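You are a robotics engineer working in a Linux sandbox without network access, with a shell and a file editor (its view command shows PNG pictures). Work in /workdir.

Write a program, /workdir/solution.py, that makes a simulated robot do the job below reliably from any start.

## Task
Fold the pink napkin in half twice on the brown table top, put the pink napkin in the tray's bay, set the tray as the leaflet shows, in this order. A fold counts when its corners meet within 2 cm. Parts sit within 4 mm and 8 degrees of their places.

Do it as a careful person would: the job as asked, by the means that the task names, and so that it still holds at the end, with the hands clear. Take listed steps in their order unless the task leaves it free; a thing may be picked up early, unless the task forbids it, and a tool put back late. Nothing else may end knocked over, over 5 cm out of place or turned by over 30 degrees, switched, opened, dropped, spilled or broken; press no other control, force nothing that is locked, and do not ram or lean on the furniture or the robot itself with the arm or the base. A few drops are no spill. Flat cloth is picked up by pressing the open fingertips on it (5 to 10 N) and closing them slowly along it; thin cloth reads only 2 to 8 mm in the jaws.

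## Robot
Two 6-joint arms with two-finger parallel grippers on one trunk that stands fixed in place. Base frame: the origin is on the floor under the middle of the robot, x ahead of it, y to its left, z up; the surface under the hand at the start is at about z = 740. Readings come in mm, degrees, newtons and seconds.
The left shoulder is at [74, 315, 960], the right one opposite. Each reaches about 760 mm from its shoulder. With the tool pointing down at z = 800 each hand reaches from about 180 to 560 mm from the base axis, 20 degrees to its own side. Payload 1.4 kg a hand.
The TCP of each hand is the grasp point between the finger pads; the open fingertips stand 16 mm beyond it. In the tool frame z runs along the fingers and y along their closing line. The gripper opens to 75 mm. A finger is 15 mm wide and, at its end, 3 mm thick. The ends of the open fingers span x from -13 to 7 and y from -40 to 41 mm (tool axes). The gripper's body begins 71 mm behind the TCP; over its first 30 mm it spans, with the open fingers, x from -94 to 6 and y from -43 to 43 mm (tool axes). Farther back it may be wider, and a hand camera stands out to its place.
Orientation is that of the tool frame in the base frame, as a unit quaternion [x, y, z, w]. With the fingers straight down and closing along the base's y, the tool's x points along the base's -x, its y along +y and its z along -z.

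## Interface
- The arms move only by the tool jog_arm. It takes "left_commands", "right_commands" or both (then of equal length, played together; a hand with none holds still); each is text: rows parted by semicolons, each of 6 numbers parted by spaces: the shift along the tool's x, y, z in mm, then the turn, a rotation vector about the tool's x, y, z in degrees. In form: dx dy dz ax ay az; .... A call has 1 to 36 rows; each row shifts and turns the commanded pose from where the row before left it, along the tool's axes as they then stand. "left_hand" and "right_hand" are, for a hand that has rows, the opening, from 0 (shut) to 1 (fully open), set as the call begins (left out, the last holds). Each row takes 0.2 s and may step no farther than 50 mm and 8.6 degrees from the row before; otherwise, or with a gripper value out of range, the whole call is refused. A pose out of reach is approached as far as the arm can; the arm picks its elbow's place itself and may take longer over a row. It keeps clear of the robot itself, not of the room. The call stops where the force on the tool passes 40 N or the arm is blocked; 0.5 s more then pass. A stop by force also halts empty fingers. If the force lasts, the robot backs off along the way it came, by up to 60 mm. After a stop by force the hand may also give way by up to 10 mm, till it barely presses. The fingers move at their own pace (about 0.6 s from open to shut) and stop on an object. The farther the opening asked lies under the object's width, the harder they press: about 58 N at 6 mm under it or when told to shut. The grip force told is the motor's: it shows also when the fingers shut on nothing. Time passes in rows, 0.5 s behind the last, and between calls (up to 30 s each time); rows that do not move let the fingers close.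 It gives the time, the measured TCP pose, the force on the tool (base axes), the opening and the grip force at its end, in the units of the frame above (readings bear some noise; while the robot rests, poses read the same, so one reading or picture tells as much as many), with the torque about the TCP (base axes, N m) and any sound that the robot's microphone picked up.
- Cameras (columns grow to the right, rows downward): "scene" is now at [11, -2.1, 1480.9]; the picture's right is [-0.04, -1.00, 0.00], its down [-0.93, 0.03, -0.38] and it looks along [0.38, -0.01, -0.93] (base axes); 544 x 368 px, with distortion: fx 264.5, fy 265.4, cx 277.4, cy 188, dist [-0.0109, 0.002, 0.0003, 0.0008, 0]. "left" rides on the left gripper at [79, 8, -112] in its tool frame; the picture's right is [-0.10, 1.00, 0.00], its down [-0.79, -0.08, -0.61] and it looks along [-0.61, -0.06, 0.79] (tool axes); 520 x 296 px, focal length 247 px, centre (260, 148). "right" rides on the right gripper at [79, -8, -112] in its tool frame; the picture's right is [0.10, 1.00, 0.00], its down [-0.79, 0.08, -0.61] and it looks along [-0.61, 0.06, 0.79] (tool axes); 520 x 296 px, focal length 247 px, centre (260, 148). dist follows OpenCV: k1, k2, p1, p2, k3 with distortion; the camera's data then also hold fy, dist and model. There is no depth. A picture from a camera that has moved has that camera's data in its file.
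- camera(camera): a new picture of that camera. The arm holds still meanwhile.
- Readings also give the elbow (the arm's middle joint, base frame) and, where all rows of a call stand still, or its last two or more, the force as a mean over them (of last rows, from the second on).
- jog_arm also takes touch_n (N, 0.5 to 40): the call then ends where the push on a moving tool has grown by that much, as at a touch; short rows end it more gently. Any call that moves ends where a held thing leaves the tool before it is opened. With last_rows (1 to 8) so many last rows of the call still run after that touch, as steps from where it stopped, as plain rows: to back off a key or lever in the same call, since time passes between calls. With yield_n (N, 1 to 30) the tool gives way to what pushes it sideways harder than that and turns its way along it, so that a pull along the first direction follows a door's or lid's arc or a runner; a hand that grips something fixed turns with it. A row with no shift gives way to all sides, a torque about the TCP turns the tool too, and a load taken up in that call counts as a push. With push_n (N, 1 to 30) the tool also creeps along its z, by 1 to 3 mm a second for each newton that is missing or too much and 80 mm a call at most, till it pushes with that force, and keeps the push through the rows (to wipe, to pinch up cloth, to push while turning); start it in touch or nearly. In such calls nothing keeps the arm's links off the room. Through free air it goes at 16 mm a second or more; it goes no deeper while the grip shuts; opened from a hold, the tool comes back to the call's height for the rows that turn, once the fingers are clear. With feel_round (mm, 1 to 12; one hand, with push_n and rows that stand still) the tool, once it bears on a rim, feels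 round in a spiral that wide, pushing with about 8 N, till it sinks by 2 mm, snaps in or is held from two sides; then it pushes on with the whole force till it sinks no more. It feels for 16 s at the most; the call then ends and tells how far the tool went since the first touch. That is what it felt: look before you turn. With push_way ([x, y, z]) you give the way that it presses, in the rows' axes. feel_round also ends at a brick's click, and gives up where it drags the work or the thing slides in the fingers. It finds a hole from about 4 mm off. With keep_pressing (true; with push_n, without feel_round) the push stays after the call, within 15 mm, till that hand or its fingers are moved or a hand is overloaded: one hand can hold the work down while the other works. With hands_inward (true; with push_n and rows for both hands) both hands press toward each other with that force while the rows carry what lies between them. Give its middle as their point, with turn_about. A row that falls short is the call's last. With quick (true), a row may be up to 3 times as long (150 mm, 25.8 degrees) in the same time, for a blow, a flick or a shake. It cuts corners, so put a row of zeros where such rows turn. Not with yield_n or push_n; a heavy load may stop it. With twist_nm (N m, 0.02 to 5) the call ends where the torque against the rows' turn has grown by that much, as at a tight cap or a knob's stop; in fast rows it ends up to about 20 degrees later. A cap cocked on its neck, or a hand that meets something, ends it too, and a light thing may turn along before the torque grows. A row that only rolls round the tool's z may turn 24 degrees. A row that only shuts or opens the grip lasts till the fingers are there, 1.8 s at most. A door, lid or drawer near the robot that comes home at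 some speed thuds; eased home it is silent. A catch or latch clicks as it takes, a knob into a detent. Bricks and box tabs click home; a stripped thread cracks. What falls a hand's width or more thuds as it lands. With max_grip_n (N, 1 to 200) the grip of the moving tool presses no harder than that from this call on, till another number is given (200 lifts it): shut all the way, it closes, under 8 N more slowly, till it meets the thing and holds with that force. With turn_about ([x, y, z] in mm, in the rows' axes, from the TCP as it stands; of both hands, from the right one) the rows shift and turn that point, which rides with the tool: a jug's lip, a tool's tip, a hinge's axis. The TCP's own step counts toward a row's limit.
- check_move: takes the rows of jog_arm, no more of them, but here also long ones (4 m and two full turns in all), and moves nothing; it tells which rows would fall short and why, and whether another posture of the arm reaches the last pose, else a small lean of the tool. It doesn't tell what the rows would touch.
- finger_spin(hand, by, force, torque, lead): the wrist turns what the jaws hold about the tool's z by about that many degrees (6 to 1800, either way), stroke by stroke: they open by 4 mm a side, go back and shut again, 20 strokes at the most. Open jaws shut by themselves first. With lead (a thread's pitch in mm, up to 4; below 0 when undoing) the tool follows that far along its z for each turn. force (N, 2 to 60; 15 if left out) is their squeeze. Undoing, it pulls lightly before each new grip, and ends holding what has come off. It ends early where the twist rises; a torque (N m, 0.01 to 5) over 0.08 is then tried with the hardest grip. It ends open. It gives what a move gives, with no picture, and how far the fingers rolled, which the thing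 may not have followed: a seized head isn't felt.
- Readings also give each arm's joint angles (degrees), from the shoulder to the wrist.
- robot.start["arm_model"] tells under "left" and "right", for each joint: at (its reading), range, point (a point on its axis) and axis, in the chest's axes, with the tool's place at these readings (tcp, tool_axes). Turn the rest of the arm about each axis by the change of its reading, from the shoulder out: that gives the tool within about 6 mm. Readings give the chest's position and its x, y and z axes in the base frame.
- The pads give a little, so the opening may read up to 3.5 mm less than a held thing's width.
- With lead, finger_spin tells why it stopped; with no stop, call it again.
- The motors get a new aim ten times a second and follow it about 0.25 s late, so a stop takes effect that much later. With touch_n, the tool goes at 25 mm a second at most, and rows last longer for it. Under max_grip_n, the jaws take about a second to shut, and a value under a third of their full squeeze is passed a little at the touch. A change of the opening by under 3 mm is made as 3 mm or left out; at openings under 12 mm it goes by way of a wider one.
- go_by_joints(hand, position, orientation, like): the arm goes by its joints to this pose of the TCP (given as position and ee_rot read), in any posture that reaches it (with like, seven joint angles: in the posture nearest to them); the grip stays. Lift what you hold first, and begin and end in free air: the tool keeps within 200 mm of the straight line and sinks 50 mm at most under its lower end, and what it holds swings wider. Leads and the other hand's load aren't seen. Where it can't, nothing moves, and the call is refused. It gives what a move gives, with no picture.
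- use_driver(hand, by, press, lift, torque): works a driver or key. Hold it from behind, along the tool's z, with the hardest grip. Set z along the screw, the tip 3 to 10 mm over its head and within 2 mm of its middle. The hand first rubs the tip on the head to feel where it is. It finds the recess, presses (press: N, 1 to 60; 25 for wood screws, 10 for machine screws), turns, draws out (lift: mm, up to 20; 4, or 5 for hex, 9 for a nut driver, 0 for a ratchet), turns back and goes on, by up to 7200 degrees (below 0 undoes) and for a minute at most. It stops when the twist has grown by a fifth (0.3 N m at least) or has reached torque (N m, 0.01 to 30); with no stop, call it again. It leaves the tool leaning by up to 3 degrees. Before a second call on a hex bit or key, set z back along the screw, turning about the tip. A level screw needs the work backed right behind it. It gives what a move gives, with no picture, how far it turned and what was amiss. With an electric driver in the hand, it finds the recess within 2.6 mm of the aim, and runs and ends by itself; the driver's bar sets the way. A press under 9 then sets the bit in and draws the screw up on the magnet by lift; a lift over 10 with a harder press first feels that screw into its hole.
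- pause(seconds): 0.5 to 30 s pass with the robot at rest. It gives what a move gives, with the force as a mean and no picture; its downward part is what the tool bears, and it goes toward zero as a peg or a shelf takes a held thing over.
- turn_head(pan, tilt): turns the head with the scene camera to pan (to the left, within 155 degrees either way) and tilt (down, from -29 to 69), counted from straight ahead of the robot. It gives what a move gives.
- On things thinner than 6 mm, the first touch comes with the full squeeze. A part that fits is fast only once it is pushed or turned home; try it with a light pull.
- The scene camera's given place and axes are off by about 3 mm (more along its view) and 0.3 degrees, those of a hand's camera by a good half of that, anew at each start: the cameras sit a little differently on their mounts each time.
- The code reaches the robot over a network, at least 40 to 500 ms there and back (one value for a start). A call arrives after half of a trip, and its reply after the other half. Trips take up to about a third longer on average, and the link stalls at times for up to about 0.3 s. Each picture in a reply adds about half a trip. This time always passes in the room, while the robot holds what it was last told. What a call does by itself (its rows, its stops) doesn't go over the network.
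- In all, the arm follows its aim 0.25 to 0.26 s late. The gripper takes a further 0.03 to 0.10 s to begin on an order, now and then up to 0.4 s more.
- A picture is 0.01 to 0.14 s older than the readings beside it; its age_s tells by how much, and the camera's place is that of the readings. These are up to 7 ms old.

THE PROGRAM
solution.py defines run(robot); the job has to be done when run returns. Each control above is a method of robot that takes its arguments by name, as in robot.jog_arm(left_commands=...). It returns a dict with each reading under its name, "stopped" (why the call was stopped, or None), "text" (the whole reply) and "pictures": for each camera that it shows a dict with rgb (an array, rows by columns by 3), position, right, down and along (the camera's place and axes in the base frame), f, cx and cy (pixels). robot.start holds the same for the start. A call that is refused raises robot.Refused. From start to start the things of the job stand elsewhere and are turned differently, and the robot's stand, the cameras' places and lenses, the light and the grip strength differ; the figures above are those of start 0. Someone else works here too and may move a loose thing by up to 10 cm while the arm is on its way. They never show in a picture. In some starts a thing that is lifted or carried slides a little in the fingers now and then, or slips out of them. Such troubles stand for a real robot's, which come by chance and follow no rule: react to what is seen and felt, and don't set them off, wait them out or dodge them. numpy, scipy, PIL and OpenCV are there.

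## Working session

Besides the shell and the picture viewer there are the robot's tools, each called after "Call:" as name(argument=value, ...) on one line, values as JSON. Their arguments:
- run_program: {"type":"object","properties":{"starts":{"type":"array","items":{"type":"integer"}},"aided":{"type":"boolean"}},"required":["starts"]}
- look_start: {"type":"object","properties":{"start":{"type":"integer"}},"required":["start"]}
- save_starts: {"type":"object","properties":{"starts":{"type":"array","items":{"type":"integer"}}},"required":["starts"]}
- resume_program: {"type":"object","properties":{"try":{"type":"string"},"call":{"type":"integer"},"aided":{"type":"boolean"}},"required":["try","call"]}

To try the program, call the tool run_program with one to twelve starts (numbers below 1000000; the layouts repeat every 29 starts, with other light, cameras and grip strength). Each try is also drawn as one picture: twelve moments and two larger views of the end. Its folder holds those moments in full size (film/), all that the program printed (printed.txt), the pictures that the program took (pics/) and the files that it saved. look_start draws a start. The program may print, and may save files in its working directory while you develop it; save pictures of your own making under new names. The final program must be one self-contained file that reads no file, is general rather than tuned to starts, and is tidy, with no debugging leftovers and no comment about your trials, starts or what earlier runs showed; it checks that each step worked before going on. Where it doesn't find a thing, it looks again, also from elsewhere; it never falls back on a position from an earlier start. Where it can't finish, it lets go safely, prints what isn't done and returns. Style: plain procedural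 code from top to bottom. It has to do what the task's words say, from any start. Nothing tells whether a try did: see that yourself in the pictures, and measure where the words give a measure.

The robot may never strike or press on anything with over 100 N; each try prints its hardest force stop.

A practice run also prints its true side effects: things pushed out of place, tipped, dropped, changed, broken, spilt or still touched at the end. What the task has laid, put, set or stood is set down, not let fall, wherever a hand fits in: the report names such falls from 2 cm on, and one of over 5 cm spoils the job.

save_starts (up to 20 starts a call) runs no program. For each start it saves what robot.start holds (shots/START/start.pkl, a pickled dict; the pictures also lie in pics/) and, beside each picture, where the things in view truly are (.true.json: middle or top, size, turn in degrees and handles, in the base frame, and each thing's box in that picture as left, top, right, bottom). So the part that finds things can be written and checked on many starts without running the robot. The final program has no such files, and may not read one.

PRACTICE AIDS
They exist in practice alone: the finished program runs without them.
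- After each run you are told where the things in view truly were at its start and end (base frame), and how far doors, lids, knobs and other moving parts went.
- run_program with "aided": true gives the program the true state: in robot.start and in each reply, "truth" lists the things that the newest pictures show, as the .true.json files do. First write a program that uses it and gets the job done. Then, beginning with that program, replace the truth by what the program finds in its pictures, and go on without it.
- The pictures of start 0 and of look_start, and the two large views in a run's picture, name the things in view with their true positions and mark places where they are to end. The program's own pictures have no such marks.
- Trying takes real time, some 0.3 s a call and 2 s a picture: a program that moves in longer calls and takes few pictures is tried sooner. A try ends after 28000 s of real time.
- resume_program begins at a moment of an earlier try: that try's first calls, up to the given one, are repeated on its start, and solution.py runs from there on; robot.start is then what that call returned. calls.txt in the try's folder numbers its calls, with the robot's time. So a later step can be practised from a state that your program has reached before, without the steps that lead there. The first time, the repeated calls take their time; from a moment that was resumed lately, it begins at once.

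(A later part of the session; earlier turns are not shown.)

```bash
cd /workdir/dev; cat src/20_plan.py src/30_vision.py
```

```text
# ---------------------------------------------------------------- shapes and free space

# The round things as (height, radius) from the foot up.
PROFILE = {
    'flute': [(0, 19), (20, 19), (65, 22.5), (85, 22.5), (118, 20.5)],
    'sleeve': [(0, 30.3), (44, 30.3)],
    'bottle': [(0, 26), (95, 26), (130, 15.5), (146, 12.7), (168, 12.3), (171, 13.6), (184, 13.6)],
    'vase': [(0, 16), (48, 16), (70, 7.7), (84, 9.2)],
    'rose': [(0, 2.7), (100, 2.7), (108, 16.5), (116, 11)],
    'block': [(0, 39), (43, 39)],
}
# A finger's sections as (z, least x, thickness) in the tool frame.
FINGER = np.array([(16, -9, 3), (4, -17, 4.5), (-8, -27, 7), (-20, -40, 11), (-32, -55, 16),
                   (-44, -74, 22), (-56, -88, 24), (-68, -88, 24)], float)
# Middles of the balls that make up the wrist, in the knuckle's frame.
KNUCKLE = np.array([(-37, 0, 0), (-37, 0, 45), (0, 0, 35), (0, 0, 60)], float)
TABLE_HALF = np.array([370.0, 640.0])
# In the tray's frame, whose origin lies on the table under its middle.
TRAY_HALF, TRAY_FLOOR = np.array([140.0, 132.0]), 8.0
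RAIL_FRONT, RAIL_TOP = 63.7, 28.0
HOLE_X = 101.9
HOLES = {'left flute': (102.0, 19.7), 'sleeve': (32.0, 30.7), 'vase': (-39.05, 16.73),
         'right flute': (-102.0, 19.7)}


def height_of(kind):
    return PROFILE[kind][-1][0]


def radius_at(kind, height):
    return np.interp(height, *np.transpose(PROFILE[kind]))


def finger_points(width, side):
    return np.array([(x, side * (width / 2 + out), z) for z, least, thick in FINGER
                     for x in np.linspace(least, 6, int((6 - least) / 16) + 2)
                     for out in (0, thick)])


def hand_balls(width):
    """The gripper with its camera as balls (x, y, z, radius) in the tool frame."""
    balls = [(*point, 0) for side in (1, -1) for point in finger_points(width, side)]
    balls += [(x, y, -76, 14) for x in (-80, -56, -32, -8) for y in (-32, -11, 11, 32)]
    balls += [(-44, 0, z, 34) for z in (-105, -135)] + [(-44, 0, -166, 45)]
    balls += [(x, 0, -132, 9) for x in (0, 20, 40, 60)]
    balls += [(x, y, z, 11) for x, z in ((77, -127), (94, -114), (98, -120), (82, -133))
              for y in (-20, 0, 20)]
    return np.array(balls, float)


def load_balls(load):
    """What the hand holds as balls in the tool frame."""
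    heights = np.linspace(0, height_of(load.kind), int(height_of(load.kind) / 20) + 2)
    points = [radius_at(load.kind, z) * level(angle) + z * UP
              for z in heights for angle in range(0, 360, 36)]
    return np.c_[carried(load.pose, np.array(points)), np.zeros(len(points))]


def gap_to_thing(thing, points):
    local = (points - place_of(thing.pose)) @ thing.pose[:3, :3]
    along = local[..., 2]
    aside = np.hypot(local[..., 0], local[..., 1]) - radius_at(thing.kind, along)
    beyond = np.maximum(-along, along - height_of(thing.kind))
    return np.where((aside > 0) & (beyond > 0), np.hypot(aside, beyond), np.maximum(aside, beyond))


def gap_to_box(pose, low, high, points):
    local = (points - place_of(pose)) @ pose[:3, :3]
    return np.maximum(low - local, local - high).max(-1)


def gap_to_edge(points):
    """How far points lie within the table's top."""
    return (TABLE_HALF - abs(points[..., :2] - WORLD.table[:2])).min(-1)


def ground_at(points):
    """How high over the table a thing rests at these points."""
    local = carried(inv(WORLD.tray), points)
    on_tray = (abs(local[..., :2]) < TRAY_HALF).all(-1)
    return on_tray * np.where(local[..., 0] > RAIL_FRONT, RAIL_TOP, WORLD.bay_top / 2)


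def gap_to_fittings(points):
    """Distance to the robot's base plate, the leaflet and the tray."""
    gaps = [gap_to_box(np.eye(4), [-200, -430, 850], [160, 430, 872], points),
            gap_to_box(WORLD.leaflet @ turn(Y, 36), [0, -215, -20], [200, 215, 335], points),
            gap_to_box(WORLD.tray, [*-TRAY_HALF, -9], [RAIL_FRONT, TRAY_HALF[1], WORLD.bay_top], points),
            gap_to_box(WORLD.tray, [RAIL_FRONT, -TRAY_HALF[1], -9], [*TRAY_HALF, RAIL_TOP], points)]
    return np.min(gaps, 0)


def body_points(hand, poses, width, load=None):
    """Middles and radii of the balls that make up hand, load and forearm at each pose."""
    balls = hand_balls(width)
    if load is not None:
        balls = np.vstack([balls, load_balls(load)])
    elbow, wrist, knuckle, _ = chain(hand, joints_for(hand, poses))
    forearm = np.stack([place_of(wrist + share * (elbow - wrist)) for share in (0, 0.2, 0.4, 0.7)], -2)
    links = [carried(poses, balls[:, :3]), forearm, carried(knuckle, KNUCKLE)]
    return np.concatenate(links, -2), np.r_[balls[:, 3], np.full(4 + len(KNUCKLE), 43)]


def gap_between(first, second):
    """The least distance between two sets of balls."""
    (points, radii), (others, other_radii) = ((p[..., r > 0, :], r[r > 0]) for p, r in (first, second))
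    spans = norm(points[..., :, None, :] - others[..., None, :, :], axis=-1)
    return (spans - radii[:, None] - other_radii).min((-1, -2))


def clearance(hand, poses, width=JAWS, load=None, but=(), table=0.0, fittings=0.0, other=None, slack=2):
    """Room around the arm at each pose. The table and the fittings count as that much farther.

    The other hand stands where it is, or at the poses given.
    """
    points, radii = body_points(hand, poses, width, load)
    gaps = [points[..., 2] - TABLE + table, gap_to_fittings(points) + fittings]
    gaps += [gap_to_thing(thing, points) for thing in WORLD.things
             if not any(thing is one for one in but)]
    room = (np.min(gaps, 0) - radii).min(-1)
    elbow = place_of(chain(hand, joints_for(hand, poses))[0])
    upper_arm = root(hand) + np.array([[0, -60], [0, 0], [0.2, 0], [0.4, 0], [0.6, 0]]) @ np.stack([elbow - root(hand), 0 * elbow + UP], -2)
    room = np.minimum(room, gap_between((points[..., :-8, :], radii[:-8]), (upper_arm, np.full(5, 58))))
    other = tool(OTHER[hand]) if other is None else other
    if norm(place_of(poses) - place_of(other), axis=-1).min(initial=999) < 500:
        room = np.minimum(room, gap_between((points, radii), body_points(OTHER[hand], other, width)))
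    return np.where(leeway(hand, poses) > slack, room, -99)


def route(hand, goal, room):
    """The shortest way, keeping low with a load, that leaves this much room."""
    arm, start = ARM[hand], tool(hand)
    ends = place_of(np.array([start, goal]))
    end_room = clearance(hand, np.array([start, goal]), arm.width, arm.load, table=12, slack=-99)
    end_room = np.maximum(end_room, [-40, -8]) - 2
    rng = np.random.default_rng(len(WORLD.things))
    ways = [(0, [start, goal])]
    for spread in rng.uniform(0, 1, 1500):
        top = ends[:, 2].min() + rng.uniform(0, 300) * spread ** 0.5
        way = [start]
        for share, pose in zip((0, 0.5, 1), (start, line(start, goal, count=2)[0], goal)):
            point = place_of(pose) + rng.normal(0, (130 if share == 0.5 else 35) * spread, 3)
            point[2] = max(top, place_of(pose)[2])
            if arm.load is None and share != 0.5:
                pose = pose @ turn(Y, rng.normal(0, 25 * spread)) @ turn(Z, rng.normal(0, 25 * spread))
            way.append(shift(point - place_of(pose)) @ pose)
        way.append(goal)
        length = norm(np.diff(place_of(np.array(way)), axis=0), axis=1).sum()
        ways.append((length + 150 * spread + (4 * (top - ends[:, 2].min()) if arm.load else 0), way))
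    for _, way in sorted(ways, key=lambda entry: entry[0]):
        if leeway(hand, np.array(way[1:])).min() < 2:
            continue
        path = lines(way, 16)
        from_ends = norm(place_of(path)[:, None] - ends, axis=-1)
        need = end_room + 0.12 * from_ends + np.clip(-10 - end_room, 0, 0.4 * from_ends)
        need = np.minimum(room, need.min(1))
        if all((clearance(hand, path[k::4], arm.width, arm.load, table=12) >= need[k::4]).all()
               for k in range(min(4, len(path)))):
            return way
    return None


def travel(hand, goal, within=None, rooms=(25, 15, 8), **options):
    """Go to a pose around all that stands on the table, if there is a way."""
    for room in rooms:
        way = route(hand, goal, room)
        if way:
            follow({hand: lines(way, 18 if ARM[hand].load else 32)}, **options)
            if within:
                settle({hand: goal}, within)
            return True
    return False


def reach_for(hand, goal, within=2.0, **options):
    if not travel(hand, goal, within, **options):
        raise Mishap('the %s hand finds no way' % hand)


def parking_pose(hand):
    return tool_pose([230, 480 * SIDE[hand], 1020], 45 * SIDE[hand], 20)


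def park(hand):
    """Take the hand up and out of the head camera's view."""
    if norm(place_of(tool(hand) - parking_pose(hand))) > 30:
        reach_for(hand, parking_pose(hand), None, rooms=(25, 15, 8, 0, -8))
        renew_aim(hand)


def park_both():
    for hand in sorted(SIDE, key=lambda hand: -tool(hand)[2, 3]):
        park(hand)


def rise_from_start():
    """Before anything is known: straight up, then aside, high above the table."""
    ways = {}
    for hand in SIDE:
        start = tool(hand)
        high = tool_pose([*place_of(start)[:2], 1025], bearing(hand, place_of(start)) / 2, 20)
        ways[hand] = lines([start, high, parking_pose(hand)])
    follow(ways, left_hand=1.0, right_hand=1.0)
    for hand in SIDE:
        renew_aim(hand)


# ---------------------------------------------------------------- pictures

def camera_pose(view, errors):
    return true_pose(view.camera, view.joints, errors) @ shift(errors[9:]) @ view.mount


def project(view, points, pose=None):
    local = carried(inv(view.pose if pose is None else pose), points.reshape(-1, 3))
    flat = local[:, :2] / np.maximum(local[:, 2:], 1)
    flat = flat * (1 + view.bulge * np.minimum((flat ** 2).sum(1, keepdims=True), 3))
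    return (flat * view.focal + view.centre).reshape(points.shape[:-1] + (2,))


def on_plane(view, pixels, height, pose=None):
    """Where the rays of these pixels meet a level plane."""
    pose = view.pose if pose is None else pose
    flat = (pixels - view.centre) / view.focal
    flat = flat / (1 + view.bulge * (flat ** 2).sum(-1, keepdims=True))
    rays = flat @ pose[:3, :2].T + pose[:3, 2]
    return place_of(pose) + rays * (height - pose[2, 3]) / np.minimum(rays[..., 2:], -0.02)


def sample(image, pixels, outside=0.0):
    count = pixels.size // 2
    grid = np.resize(pixels.astype(np.float32), (count // 1000 + 1, 1000, 2))
    values = cv2.remap(image.astype(np.float32), grid, None, cv2.INTER_LINEAR,
                       borderMode=cv2.BORDER_CONSTANT, borderValue=(outside,) * 4)
    return values.reshape((-1,) + image.shape[2:])[:count].reshape(pixels.shape[:-1] + image.shape[2:])


def covered(view, point_sets, grow=0):
    """The mask of the convex hulls of these point sets."""
    mask = np.zeros(view.rgb.shape[:2], np.uint8)
    for points in point_sets:
        pixels = np.clip(project(view, points), -3000, 3000).round().astype(np.int32)
        cv2.fillConvexPoly(mask, cv2.convexHull(pixels), 1)
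    return cv2.dilate(mask, np.ones((2 * grow + 1,) * 2, np.uint8)) > 0


def look(camera):
    """A picture with its camera's true pose and a mask of what the own fingers hide."""
    raw = WORLD.robot.camera(camera=camera)['pictures'][camera]
    pose = shift(raw['position'])
    pose[:3, :3] = np.transpose([raw['right'], raw['down'], raw['along']])
    view = Record(camera=camera, rgb=np.asarray(raw['rgb'], np.float32), pose=pose,
                  focal=np.array([raw['f'], raw.get('fy', raw['f'])]),
                  centre=np.array([raw['cx'], raw['cy']]), bulge=raw.get('dist', [0])[0])
    view.hidden = np.zeros(view.rgb.shape[:2], bool)
    if camera in ARM:
        arm = ARM[camera]
        view.joints, view.mount = arm.joints, inv(chain(camera, arm.joints)[-1]) @ pose
        view.pose = camera_pose(view, arm.errors)
        fingers = [finger_points(arm.width, side) for side in (1, -1)]
        pieces = [points[abs(points[:, 2] - z) < 7] for points in fingers for z in FINGER[1:, 0] + 6]
        pieces.append(np.array(list(product((-88, 8), (-50, 50), (-62, -90)))))
        view.hidden = covered(view, [carried(tool(camera), points) for points in pieces], 5)
    for hand in set(SIDE) - {camera}:
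        points, radii = body_points(hand, tool(hand), ARM[hand].width)
        depths = carried(inv(view.pose), points)[:, 2]
        mask = view.hidden.astype(np.uint8)
        for pixel, radius, depth in zip(project(view, points), radii + 7, depths):
            if depth > 40:
                cv2.circle(mask, tuple(int(v) for v in pixel), int(radius * view.focal[0] / depth), 1, -1)
        view.hidden = mask > 0
    return view


def find_edges(view, image, pixels, normals, reach, blocked=None, rising=None):
    """Along each normal, where the image rises most steeply, and by how much a pixel.

    In an image of several planes any change counts, except at the pixels marked as rising.
    """
    steps = np.arange(-reach - 0.5, reach + 0.51, 0.25)
    spots = pixels[:, None] + steps[:, None] * normals[:, None]
    values = sample(image, spots)
    slopes = values[:, 4:] - values[:, :-4]
    if image.ndim == 3:
        slopes = np.where(rising[:, None], slopes.sum(-1), norm(slopes, axis=-1))
    best = slopes.argmax(1)
    good = sample(view.hidden if blocked is None else blocked, spots, 1.0).max(1) == 0
    good &= (best > 0) & (best < slopes.shape[1] - 1)
    return pixels + steps[2:-2][best, None] * normals, slopes.max(1) * good


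def tints(view, blur=0.8):
    """Log ratios of red to green and of blue to green, and the log brightness."""
    logs = np.log(cv2.GaussianBlur(view.rgb, (0, 0), blur) + 4)
    return np.dstack([logs[..., 0] - logs[..., 1], logs[..., 2] - logs[..., 1], logs.mean(-1)])


# ---------------------------------------------------------------- the napkin's outline

def true_tints(view):
    """Tints against the robot's own grey, which fills the foot of every picture."""
    colours = tints(view)
    return np.moveaxis(colours - np.median(colours[-30:, 200:320], (0, 1)), -1, 0)


def napkin_mask(view):
    red, blue, bright = true_tints(view)
    pink = (red + blue > 0.14) & (blue > -0.07) & (red > 0.07) & (red < 0.62) & (bright > 0.2) & ~view.hidden
    pink = cv2.morphologyEx(pink.astype(np.uint8), cv2.MORPH_OPEN, np.ones((3, 3)))
    count, labels, stats, _ = cv2.connectedComponentsWithStats(pink, connectivity=4)
    sizes = stats[1:, cv2.CC_STAT_AREA]
    return np.isin(labels, 1 + np.flatnonzero(sizes > max(150, 0.08 * sizes.max(initial=0))))


def napkin_edge(view):
    """Pixels along the napkin's outline, in order. Seen from the head, the arms may cross it."""
    mask = napkin_mask(view)
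    contours = cv2.findContours(mask.astype(np.uint8), cv2.RETR_EXTERNAL, cv2.CHAIN_APPROX_NONE)[0]
    if not contours:
        return np.zeros((0, 2))
    pixels = np.vstack(contours)[:, 0].astype(float)
    rise = np.gradient(cv2.GaussianBlur(mask.astype(np.float32), (0, 0), 2))
    inward = unit(sample(np.dstack(rise[::-1]), pixels))
    image = cv2.GaussianBlur(view.rgb[..., 0] + view.rgb[..., 2], (0, 0), 0.7)
    pixels, steep = find_edges(view, image, pixels, inward, 3)
    red, blue, _ = true_tints(view)
    on_wood = sample(red - blue, pixels - 3 * inward) > 0.17
    return pixels[(steep > 0.35 * np.percentile(steep, 80) + 3) & (on_wood | (view.camera in ARM))]


# ---------------------------------------------------------------- calibration

def outline_field(outline):
    """A function that gives the signed distance of points from a closed outline."""
    middle = outline.mean(0)[:2]
    mask = np.zeros((1400, 1400), np.uint8)
    cv2.fillPoly(mask, [((outline[:, :2] - middle) * 32 + 700 * 16).round().astype(np.int32)], 1, shift=4)
    field = cv2.distanceTransform(1 - mask, cv2.DIST_L2, 0) - cv2.distanceTransform(mask, cv2.DIST_L2, 0)
    field = cv2.GaussianBlur(field.astype(float) / 2, (0, 0), 4)
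    return lambda points: map_coordinates(
        field, ((points[:, :2] - middle) * 2 + 700).T[::-1], order=1, mode='nearest')


def fit_errors(hand, views, outline):
    """Fit the arm's errors so that its views of the napkin agree with the head camera's.

    The head camera's outline is coarse, so it may swell as a whole and at each of some knots.
    """
    field, middle, knots = outline_field(outline), outline.mean(0), np.arange(0, 360, 12)
    spread = np.r_[np.full(6, 3.0), 6, 6, 4, np.full(3, 1.7), 2.0, np.full(len(knots), 0.8)]

    def misses(guess):
        gaps = []
        for view in views:
            points = on_plane(view, view.edge, TABLE + 1.5, camera_pose(view, guess[:12]))
            swell = guess[12] + np.interp(heading(points - middle), knots, guess[13:], period=360)
            sharpness = 100 * (view.pose[2, 3] - TABLE) / ((points - place_of(view.pose)) ** 2).sum(1)
            gaps.append((field(points) - swell) * sharpness)
        return np.r_[np.concatenate(gaps), 0.4 * guess / spread]

    guess = np.zeros(len(spread))
    for scale in (10, 3, 1, 0.3):
        guess = least_squares(lambda g: soften(misses(g), scale, len(spread)), guess,
                              x_scale=spread, ftol=1e-3, max_nfev=25).x
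    return guess[:12], 3 * np.median(abs(misses(guess)[:-len(spread)]))


def soften(misses, scale, priors=0):
    """Residuals whose squares give a Cauchy loss; the last ones, the priors, stay as they are."""
    soft = np.sign(misses) * scale * np.sqrt(np.log1p((misses / scale) ** 2))
    return np.where(np.arange(len(misses)) < len(misses) - priors, soft, misses)


def peek(hand, target, yaw=0, pitch=5, roll=0, distance=360, room=45, slant=31):
    """A picture from about this side that has the target at a slant to the fingers."""
    tries = np.array(list(product((0, -20, 20, -45, 45), (0, 10, 20, 30, 45, -10), (0, 50, 100, 160, -40))))
    back = CAMERA + (distance + tries[:, 2:]) * turn(Y, -slant)[:3, 2]
    poses = tool_pose(target, bearing(hand, target) + yaw + tries[:, 0], pitch + tries[:, 1], roll) @ shift(-back)
    cost = abs(tries) @ [1, 1, 0.2]
    usable = (clearance(hand, poses) > room) & (leeway(hand, poses) > 7)
    for pose in poses[usable][cost[usable].argsort()][:3]:
        if travel(hand, pose, rooms=(room, 0.7 * room), **{hand + '_hand': 1.0}):
            return look(hand)
    return None


def calibrate(hand, outline):
    """Find the arm's errors from pictures of the flat napkin."""
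    middle, views = (outline.max(0) + outline.min(0)) / 2, []
    for side in ((0, 5, 0), (45, 25, 0), (0, 35, 0), (-45, 25, 0), (0, 15, -60), (0, -15, 0), (0, 15, 60)):
        view = peek(hand, middle, *side)
        if view:
            view.edge = napkin_edge(view)[::3]
            views += [view] * (len(view.edge) > 40)
    if len(views) < 4:
        return False
    ARM[hand].errors, miss = fit_errors(hand, views, outline)
    dbg('cal', hand, len(views), ARM[hand].errors, 'miss %.2f' % miss)  # DEV
    return miss < 1.5
```

```bash
cd /workdir/dev; cat src/34_find.py src/36_things.py src/38_survey.py
```

```text
# ---------------------------------------------------------------- table, leaflet and tray

def cells(low, high, size):
    """The middles of a grid on the table, indexed by x and y."""
    x, y = np.meshgrid(*(np.arange(a, b + 0.01, size) for a, b in zip(low, high)), indexing='ij')
    return np.dstack([x, y, np.full_like(x, TABLE)])


def match_shape(view, image, height, shape, yaws):
    """The level pose at which the image is highest within a shape and lowest around it."""
    grid, patch = cells((100, -750), (1060, 750), 4), cells((-280, -280), (280, 280), 4)
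    photo = sample(image, project(view, grid + height * UP), float(np.median(image)))
    found = []
    for yaw in yaws:
        inside, outside = shape(*np.moveaxis(carried(turn(Z, -yaw), patch)[..., :2], -1, 0))
        score = cv2.filter2D(photo, -1, inside / inside.sum() - outside / outside.sum())
        score = score[40:-40, 40:-100]
        found.append((score.max(), yaw, grid[40:-40, 40:-100].reshape(-1, 3)[score.argmax()]))
    score, yaw, point = max(found, key=lambda entry: entry[0])
    return shift(point) @ turn(Z, yaw), score


def find_table(view, warmth):
    """The middle of the table's top. Its front face shows as well, which adds a little to it."""
    grid = cells((40, -1000), (1240, 1000), 4)
    beyond = (abs(cells(-TABLE_HALF - 20, TABLE_HALF + 20, 4)[..., :2]) - TABLE_HALF).max(-1)
    inside, outside = (beyond < 0) & (beyond > -24), beyond > 0
    photo = sample(warmth, project(view, grid), float(np.median(warmth)))
    score = cv2.filter2D(photo, -1, inside / inside.sum() - outside / outside.sum(),
                         borderType=cv2.BORDER_REPLICATE)
    return grid.reshape(-1, 3)[score.argmax()] + [6, 0, 0]


def leaflet_shape(x, y):
    """The white foot of the leaflet, whose frame lies in the middle of its front edge."""
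    inside = (x > 0) & (x < 70) & (abs(y) < 205) & ((x < 20) | (abs(y) > 170))
    return inside, ((x < 0) & (x > -20) & (abs(y) < 210)) | ((x > 0) & (x < 70) & (abs(abs(y) - 255) < 25))


def tray_shape(x, y):
    beyond = np.maximum(abs(x) - TRAY_HALF[0], abs(y) - TRAY_HALF[1])
    hole = np.any([np.hypot(x - HOLE_X, y - at) < radius for at, radius in HOLES.values()], 0)
    return (beyond < 0) & ((beyond > -30) | (x > RAIL_FRONT)) & ~hole, ((beyond > 8) & (beyond < 32)) | hole


def rail_edges():
    """Points on the edges of the rail's top in the tray's frame, and the way into the wood."""
    around, across, along = level(np.arange(0, 360, 7.5)), np.linspace(-125, 125, 50), np.linspace(70, 135, 16)
    edges = [([HOLE_X, at, 0] + radius * around, around) for at, radius in HOLES.values()]
    edges += [(np.c_[0 * across + x, across, 0 * across], [way, 0, 0])
              for x, way in ((RAIL_FRONT, 1), (TRAY_HALF[0], -1))]
    edges += [(np.c_[along, 0 * along + side * TRAY_HALF[1], 0 * along], [0, -side, 0]) for side in (1, -1)]
    return (np.vstack([points for points, _ in edges]) + RAIL_TOP * UP,
            np.vstack([np.broadcast_to(way, points.shape) for points, way in edges]))


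def picture_normals(view, points, ways, tangents):
    """Unit vectors in the picture across an edge, toward the side that ways points to."""
    pixels = project(view, points)
    across = unit(project(view, points + 0.3 * tangents) - pixels)[..., ::-1] * [1, -1]
    return across * np.sign((across * (project(view, points + 0.3 * ways) - pixels)).sum(-1, keepdims=True))


def fit_tray(view, pose, blocked=None):
    """Refine the tray's pose by the edges of its rail. Also gives how many edge points agree."""
    points, ways = rail_edges()
    image = cv2.GaussianBlur(100 * np.log(view.rgb[..., :2].mean(-1) + 10), (0, 0), 0.7)
    spread, change = np.array([8, 8, 3, 0.7, 0.7, 3]), np.zeros(6)
    pivot = shift([HOLE_X, 0, RAIL_TOP])
    scale = view.focal[0] / norm(place_of(pose @ pivot) - place_of(view.pose))

    def moved(step):
        return pose @ pivot @ step_pose(step) @ inv(pivot)

    for reach in np.maximum(np.array([10, 7, 4, 2.5, 1.5]) * scale, 1.5):
        now = moved(change)
        spots, inward = carried(now, points), ways @ now[:3, :3].T
        normals = picture_normals(view, spots, inward, np.cross(inward, UP))
        found, steep = find_edges(view, image, project(view, spots), normals, reach, blocked)
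        good = steep > 2.5

        def misses(step):
            return ((project(view, carried(moved(step), points)) - found) * normals).sum(1)[good]

        change = least_squares(lambda step: soften(np.r_[misses(step), step / spread], reach / 5, 6), change).x
    return moved(change), int((abs(misses(change)) < 0.6).sum())


def levelled(pose):
    return shift([*place_of(pose)[:2], TABLE]) @ turn(Z, heading(pose[:3, 0]))


def find_fittings(view):
    """Table, leaflet and tray in a picture of the head camera."""
    red, blue, bright = np.moveaxis(tints(view), -1, 0)
    WORLD.table = find_table(view, np.clip(red, 0.05, 0.25) - 0.1 * np.clip(bright, 4.2, 5.2))
    WORLD.leaflet, white = match_shape(view, bright - 2 * abs(red), 0, leaflet_shape, range(-24, 25, 3))
    yellow = np.maximum(red / 2 - blue, np.median((red / 2 - blue)[80:180, 140:400]))
    tray, oak = match_shape(view, yellow + 0.1 * bright, 24, tray_shape, range(-24, 25, 3))
    tray, agree = fit_tray(view, tray)
    WORLD.tray = levelled(tray)
    dbg('fittings', WORLD.table, 'leaf', pose_step(WORLD.leaflet)[[0, 1, 5]], '%.2f' % white, 'tray', pose_step(WORLD.tray)[[0, 1, 5]], '%.2f' % oak, agree)  # DEV
    return agree > 100


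def find_hole(view, centre, radius):
    """Where the rim of a dark hole lies on the level of this point, and how much of it shows."""
    bright, around = cv2.GaussianBlur(view.rgb.mean(-1), (0, 0), 0.8), level(np.arange(0, 360, 3))

    def across_rim(image, centres, band):
        rings = radius + band * np.array([-1, 1])[:, None, None, None]
        return sample(image, project(view, centres[:, None] + rings * around), 1.0)

    centres = centre + cells((-14, -14), (14, 14), 1).reshape(-1, 3) - TABLE * UP
    inside, outside = np.log(across_rim(bright, centres, 1.3) + 10)
    rise = np.clip(outside - inside, -0.4, 0.4) * (across_rim(view.hidden, centres, 1.3).max(0) == 0)
    best = rise.sum(1).argmax()
    shown = rise[best] > 0.2
    centres = centres[best] + cells((-1.5, -1.5), (1.5, 1.5), 0.1).reshape(-1, 3) - TABLE * UP
    inside, outside = across_rim(bright, centres, 0.6)
    return centres[(outside - inside)[:, shown].sum(1).argmax()], shown.mean()


# ---------------------------------------------------------------- the round things' outlines

# Circles that show on a thing, besides its foot, as (height, radius). The first is its mouth.
RINGS = {'flute': [(118, 19.3)], 'sleeve': [(44, 27.5)], 'vase': [(84, 6.3)],
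         'bottle': [(184, 13.4), (130, 15.6)], 'rose': [(108, 16.5)], 'block': []}


def in_sight(view, points, but=None):
    """Whether nothing that stands on the table hides these points."""
    rays = points[:, None] + np.geomspace(3, 330, 26)[:, None] * unit(place_of(view.pose) - points)[:, None]
    gaps = [gap_to_thing(thing, rays) - 1 for thing in WORLD.things if thing is not but]
    behind = norm(rays - points[:, None], axis=-1) > norm(place_of(view.pose) - points, axis=-1)[:, None]
    return ((np.min(gaps + [gap_to_fittings(rays) + 1], 0) > 0) | behind).all(1)


def outline(view, kind, pose):
    """Points of a thing's contour in its own frame, the ways along it and out of it, and its mouth."""
    eye = place_of(inv(pose) @ view.pose)
    z = np.arange(3, height_of(kind) - 1, 2.5)[:, None]
    radius, slope = radius_at(kind, z), (radius_at(kind, z + 2) - radius_at(kind, z - 2)) / 4
    cosine = (radius - slope * (z - eye[2]))[:, 0] / norm(eye[:2])
    parts = []
    for side in (1, -1):
        out = level(heading(eye) + side * np.degrees(np.arccos(np.clip(cosine, -1, 1))))
        parts.append(np.c_[radius * out + z * UP, slope * out + UP, out, 0 * z][abs(cosine) < 0.95])
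    for index, (height, radius) in enumerate(RINGS[kind] + PROFILE[kind][:1]):
        out = level(np.linspace(0, 360, int(2.5 * radius + 12), endpoint=False))
        mouth = index == 0 and kind in ('flute', 'sleeve', 'vase')
        parts.append(np.c_[radius * out + height * UP, np.cross(UP, out), out, np.full(len(out), mouth)])
    parts = np.vstack(parts)
    rays = parts[:, None, :3] + np.geomspace(2, 150, 16)[:, None] * unit(eye - parts[:, :3])[:, None]
    parts = parts[(gap_to_thing(Record(kind=kind, pose=np.eye(4)), rays) > -0.3).all(1)]
    return parts[:, :3], parts[:, 3:6], parts[:, 6:9], parts[:, 9] > 0


def colour_planes(view, blur):
    """The picture as planes in which a change of hue counts more than one of brightness."""
    logs = 100 * np.log(cv2.GaussianBlur(view.rgb, (0, 0), blur) + 15)
    return logs - 0.6 * logs.mean(-1, keepdims=True)


def edge_field(view, blur):
    """For each pixel, the doubled direction across its edge, as long as the edge is clear."""
    down, right = np.gradient(colour_planes(view, blur) * blur ** 0.8, axis=(0, 1))
    xx, yy, xy = ((a * b).sum(-1) for a, b in ((right, right), (down, down), (right, down)))
    return np.dstack([xx - yy, 2 * xy]) / (xx + yy + 9)[..., None] * ~view.hidden[..., None]


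def seen_outline(view, thing, pose):
    points, along, out, mouth = outline(view, thing.kind, pose)
    spots = carried(pose, points)
    seen = in_sight(view, spots, thing)
    normals = picture_normals(view, spots, out @ pose[:3, :3].T, along @ pose[:3, :3].T)
    return points[seen], normals[seen], mouth[seen]


def edge_scores(view, thing, pose, candidates, blur):
    """How well the picture's edges follow the outline at each of some poses that lie near one pose."""
    points, normals, mouth = seen_outline(view, thing, pose)
    if len(points) < 10:
        return np.zeros(len(candidates))
    doubled = np.c_[normals[:, 0] ** 2 - normals[:, 1] ** 2, 2 * normals.prod(1)]
    pixels = project(view, carried(candidates, points))
    scores = (sample(edge_field(view, blur), pixels) * doubled).sum(-1)
    if thing.kind != 'flute':
        own = np.max([likeness(view, colour) for colour, _, _ in BANDS[thing.kind]], 0) * ~view.hidden
        scores += (sample(own, pixels - 2 * normals) - sample(own, pixels + 2 * normals)) * ~mouth
    return scores @ (1.0 + mouth) / (len(points) + mouth.sum())


def nudged(pose, pivot, steps):
    """A pose turned and shifted in the frame of a pivot."""
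    return pivot @ step_pose(steps) @ inv(pivot) @ pose


def fit_thing(views, thing, pose, spread, pivot):
    """The pose near this one at which a thing's outline lies on the edges of all pictures.

    spread tells how far it may be off along and about the pivot's axes. Also gives the share of
    the outline in sight that does lie on edges, which is nan where too little is in sight.
    """
    spread, change, rng = np.asarray(spread, float), np.zeros(6), np.random.default_rng(0)
    scales = [view.focal[0] / norm(place_of(pivot - view.pose)) for view in views]
    for share in (1, 0.4, 0.15):
        steps = change + share * spread * rng.normal(0, 1, (1500, 6)) * (np.arange(1500) > 0)[:, None]
        score = np.mean([edge_scores(view, thing, nudged(pose, pivot, change), nudged(pose, pivot, steps),
                                     np.clip(0.22 * share * spread[:3].max() * scale, 0.8, 3.5))
                         for view, scale in zip(views, scales)], 0)
        change = steps[(score - 0.006 * ((steps / spread) ** 2).sum(1)).argmax()]
    for reach in (2.0, 1.2, 0.8):
        now, marks = nudged(pose, pivot, change), []
        for view, scale in zip(views, scales):
            points, normals, mouth = seen_outline(view, thing, now)
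            if len(points):
                pixels, image = project(view, carried(now, points)), colour_planes(view, 0.7)
                found, steep = find_edges(view, image, pixels, normals, max(reach * scale, 1.5), rising=mouth)
                free = sample(view.hidden, pixels[None], 1.0)[0] == 0
                marks.append((view, points[free], normals[free], found[free], np.minimum(steep / 6, 1)[free]))

        def misses(step):
            return np.concatenate([[]] + [
                ((project(view, carried(nudged(pose, pivot, step), points)) - found) * normals).sum(1) * weight
                for view, points, normals, found, weight in marks])

        change = least_squares(lambda step: soften(np.r_[misses(step), 1.5 * step / spread], 0.6, 6), change).x
    weights = np.concatenate([[]] + [mark[-1] for mark in marks])
    agree = ((abs(misses(change)) < 0.9 * weights) & (weights > 0.35)).sum()
    return nudged(pose, pivot, change), agree / len(weights) if len(weights) > 25 else np.nan


# ---------------------------------------------------------------- finding the things

# Coloured bands of the things: the tints against the table's, and from what height to what height.
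BANDS = {'bottle': [((-0.44, -0.04, -0.38), 50, 122), ((0.11, -0.3, 0.0), 138, 182)],
         'sleeve': [((0.33, -0.04, -0.3), 30, 44)],
         'vase': [((-0.29, 0.22, 0.15), 12, 78)],
         'block': [((0.04, -0.18, 0.25), 25, 43)],
         'flute': [((-0.21, 0.16, -0.55), 118, 118)],
         'rose': [((0.55, 0.2, -0.15), 106, 110), ((-0.3, -0.03, -0.15), 4, 90)]}
LYING_BANDS = {**BANDS, 'sleeve': [((0.25, -0.04, 0.0), 8, 40)],
               'flute': [((-0.22, 0.17, 0.45), 12, 106)] + BANDS['flute']}
KINDS = ('bottle', 'sleeve', 'vase', 'block', 'flute', 'flute', 'rose')


def table_cells(size):
    return cells(WORLD.table[:2] - TABLE_HALF + 12, WORLD.table[:2] + TABLE_HALF - 12, size).reshape(-1, 3)


def likeness(view, colour):
    """How much each pixel has this colour, from 0 for the table's own colour to 1."""
    if not hasattr(view, 'tints'):
        spots = table_cells(12)
        pixels = project(view, spots[gap_to_fittings(spots + 5 * UP) > 10])[None]
        bare = sample(view.hidden | napkin_mask(view), pixels, 1.0)[0] == 0
        view.tints = tints(view)
        if bare.sum() > 12:
            WORLD.wood[view.camera] = np.median(sample(view.tints, pixels)[0][bare], 0)
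        view.tints -= WORLD.wood.get(view.camera, WORLD.wood['scene'])
    weights = np.array([1, 1, 0.3])
    return np.clip(1.2 - 1.3 * norm((view.tints - colour) * weights, axis=-1) / norm(colour * weights), 0, 1)


def colour_scores(views, kind, poses):
    """How well the pictures show a thing's colours at each pose, and other colours beside it."""
    axes, total = poses[:, None, :3, 2], 0
    bands = (BANDS if poses[0, 2, 2] > 0.8 else LYING_BANDS)[kind]
    for colour, low, high in bands:
        z = np.linspace(low, high, int((high - low) / 16) + 1 + (high > low))[:, None]
        middles, radius, found, seen = place_of(poses)[:, None] + z * axes, radius_at(kind, z), 0, 0
        for view in views:
            side = unit(np.cross(axes, place_of(view.pose) - middles))
            ways = np.array([0 * side, side, -side, np.cross(side, axes), np.cross(axes, side)])
            inside = project(view, middles + 0.55 * radius * ways)
            beside = project(view, middles + (radius + 7) * ways[1:3])
            image = likeness(view, colour) * ~view.hidden
            weight = 1 - sample(view.hidden, inside, 1.0).mean(0)
            found += (sample(image, inside).mean(0) - 0.8 * weight * sample(image, beside).mean(0)).mean(1)
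            seen += weight.mean(1)
        total += found / (seen + 0.3)
    return total / len(bands)


def lying_pose(kind, point, yaw, along=0.5):
    """A thing on its side with its top toward a heading and this share of its length over a point."""
    slope = 7.0 if kind == 'rose' else 0.0
    rest = 9.5 if kind == 'rose' else max(radius for _, radius in PROFILE[kind])
    middle = point + (0.5 - along) * height_of(kind) * level(yaw) + rest * UP
    return shift(middle) @ turn(Z, yaw) @ turn(Y, 90 - slope) @ shift([0, 0, -height_of(kind) / 2])


def lying_candidates(views, kind, spots):
    """Poses on the side that have the first coloured band where that colour shows most."""
    colour, low, high = LYING_BANDS[kind][0]
    along = (low + high) / 2 / height_of(kind)
    lifted = spots + radius_at(kind, (low + high) / 2) * UP
    shown = sum(sample(likeness(view, colour) * ~view.hidden, project(view, lifted)) for view in views)
    spots = spots[np.argsort(-shown)[:250]]
    return np.concatenate([lying_pose(kind, spots, yaw, along) for yaw in np.arange(0.0, 360, 6)])


def surface_points(thing):
    heights = np.linspace(0, height_of(thing.kind), int(height_of(thing.kind) / 12) + 2)[:, None, None]
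    return carried(thing.pose, radius_at(thing.kind, heights) * level(np.arange(0, 360, 30)) + heights * UP)


def hide(view, things):
    """The view with these things masked."""
    slices = [rings[k:k + 2].reshape(-1, 3) for rings in map(surface_points, things) for k in range(len(rings) - 1)]
    return Record(**{**vars(view), 'hidden': view.hidden | covered(view, slices, 1)})


def middle_of(thing):
    return place_of(thing.pose @ shift([0, 0, height_of(thing.kind) / 2]))


def upright(thing):
    return thing.pose[2, 2] > 0.8


def loose_things():
    return [thing for thing in WORLD.things if thing.seat is None]


def forget(thing):
    WORLD.things = [other for other in WORLD.things if other is not thing]


def refit(views, thing, off=7):
    """Fit a thing that rests on the table or, less evenly, on the tray. Gives how well its outline agrees."""
    rough = ground_at(surface_points(thing)).any()
    spread = [off, off, 2 + 4 * rough, 0.5 + 4 * rough, 0.5 + 4 * rough, 0.5 if upright(thing) else 5]
    pose, agree = fit_thing(views, thing, thing.pose, spread, shift(middle_of(thing)))
    if agree > 0.3:
        thing.pose = pose
    return agree


def search(views, kind, spots):
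    """The thing that the pictures show best. One that has been upset may lie on its side."""
    choices = [] if kind == 'rose' else [shift(spots)]
    if kind == 'rose' or (WORLD.surveyed and kind != 'block'):
        choices.append(lying_candidates(views, kind, spots))
    found = []
    for poses in choices:
        scores = colour_scores(views, kind, poses)
        thing = Record(kind=kind, pose=poses[scores.argmax()], score=scores.max(), seat=None, agree=0, shown=0)
        if kind != 'block':
            thing.agree = np.nan_to_num(refit(views, thing))
        found.append(thing)
    return max(found, key=lambda thing: thing.score + thing.agree)


def find_things(views, known):
    """Add what is missing to the things known, the clearest first. Gives whether all were seen."""
    WORLD.things, kinds, views = list(known), list(KINDS), [hide(view, known) for view in views]
    for thing in known:
        kinds.remove(thing.kind)
    for kind in kinds:
        spots = table_cells(4)
        if WORLD.surveyed and kind != 'block':
            spots += ground_at(spots)[:, None] * UP
        above = spots + (20 if WORLD.surveyed else 10) * UP
        gaps = [gap_to_fittings(above)] + [gap_to_thing(thing, above) for thing in WORLD.things]
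        thing = search(views, kind, spots[np.min(gaps, 0) > (-4 if kind == 'rose' else 4)])
        if thing.score > (0.4 if upright(thing) else 0.2):
            WORLD.things.append(thing)
            views = [hide(view, [thing]) for view in views]
    return len(WORLD.things) == len(KINDS)


def showing(view, thing):
    """How well a picture shows a thing at or just beside its place."""
    beside = cells((-8, -8), (8, 8), 4).reshape(-1, 3) - TABLE * UP
    return colour_scores([view], thing.kind, shift(beside) @ thing.pose).max()


def find_tray_again(scene):
    tray, agree = fit_tray(scene, WORLD.tray, hide(scene, WORLD.things).hidden)
    if agree > 70:
        WORLD.tray = levelled(tray)
    else:
        find_fittings(scene)
    for thing in WORLD.things:
        if thing.seat is not None:
            thing.pose = WORLD.tray @ thing.seat


def tours(known):
    """Lists of (target, yaw, pitch) for closer looks: at what has been found anew, then all over."""
    if known and len(WORLD.things) == len(KINDS):
        yield [(middle_of(thing), yaw, pitch) for thing in WORLD.things[len(known):]
               for yaw, pitch in ((0, -10), (50, 25), (-50, 25))]
    for stops in (((-250, 355, 0, -10), (0, 335, 0, 0), (-170, 5, 0, 0)),
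                  ((-130, 315, 50, 20), (-130, 235, -50, 20)),
                  ((-100, -250, 0, 10), (-100, -350, 45, 25))):
        yield [(WORLD.table + [x, y, 30], yaw, pitch) for x, y, yaw, pitch in stops]


def survey(anew=False):
    """Look whether all stands where it was, and find what does not from several sides."""
    park_both()
    scene = look('scene')
    find_tray_again(scene)
    known = [thing for thing in WORLD.things
             if thing.seat is not None or (not anew and showing(scene, thing) > 0.5 * thing.shown - 0.05)]
    if len(known) < len(KINDS):
        dbg('survey lost', *['%s %.2f/%.2f' % (t.kind[:2], showing(scene, t), t.shown) for t in WORLD.things if known and not any(t is k for k in known)])  # DEV
        views = [scene]
        find_things(views, known)
        for tour in tours(known):
            for target, yaw, pitch in tour:
                hand = 'left' if target[1] > WORLD.table[1] - 150 else 'right'
                views += filter(None, [peek(hand, target, yaw, pitch, distance=400, slant=24)])
            park_both()
            if find_things(views, known):
                break
        tell_things()  # DEV
    WORLD.surveyed = True
    for thing in WORLD.things:
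        thing.shown = showing(scene, thing)
```

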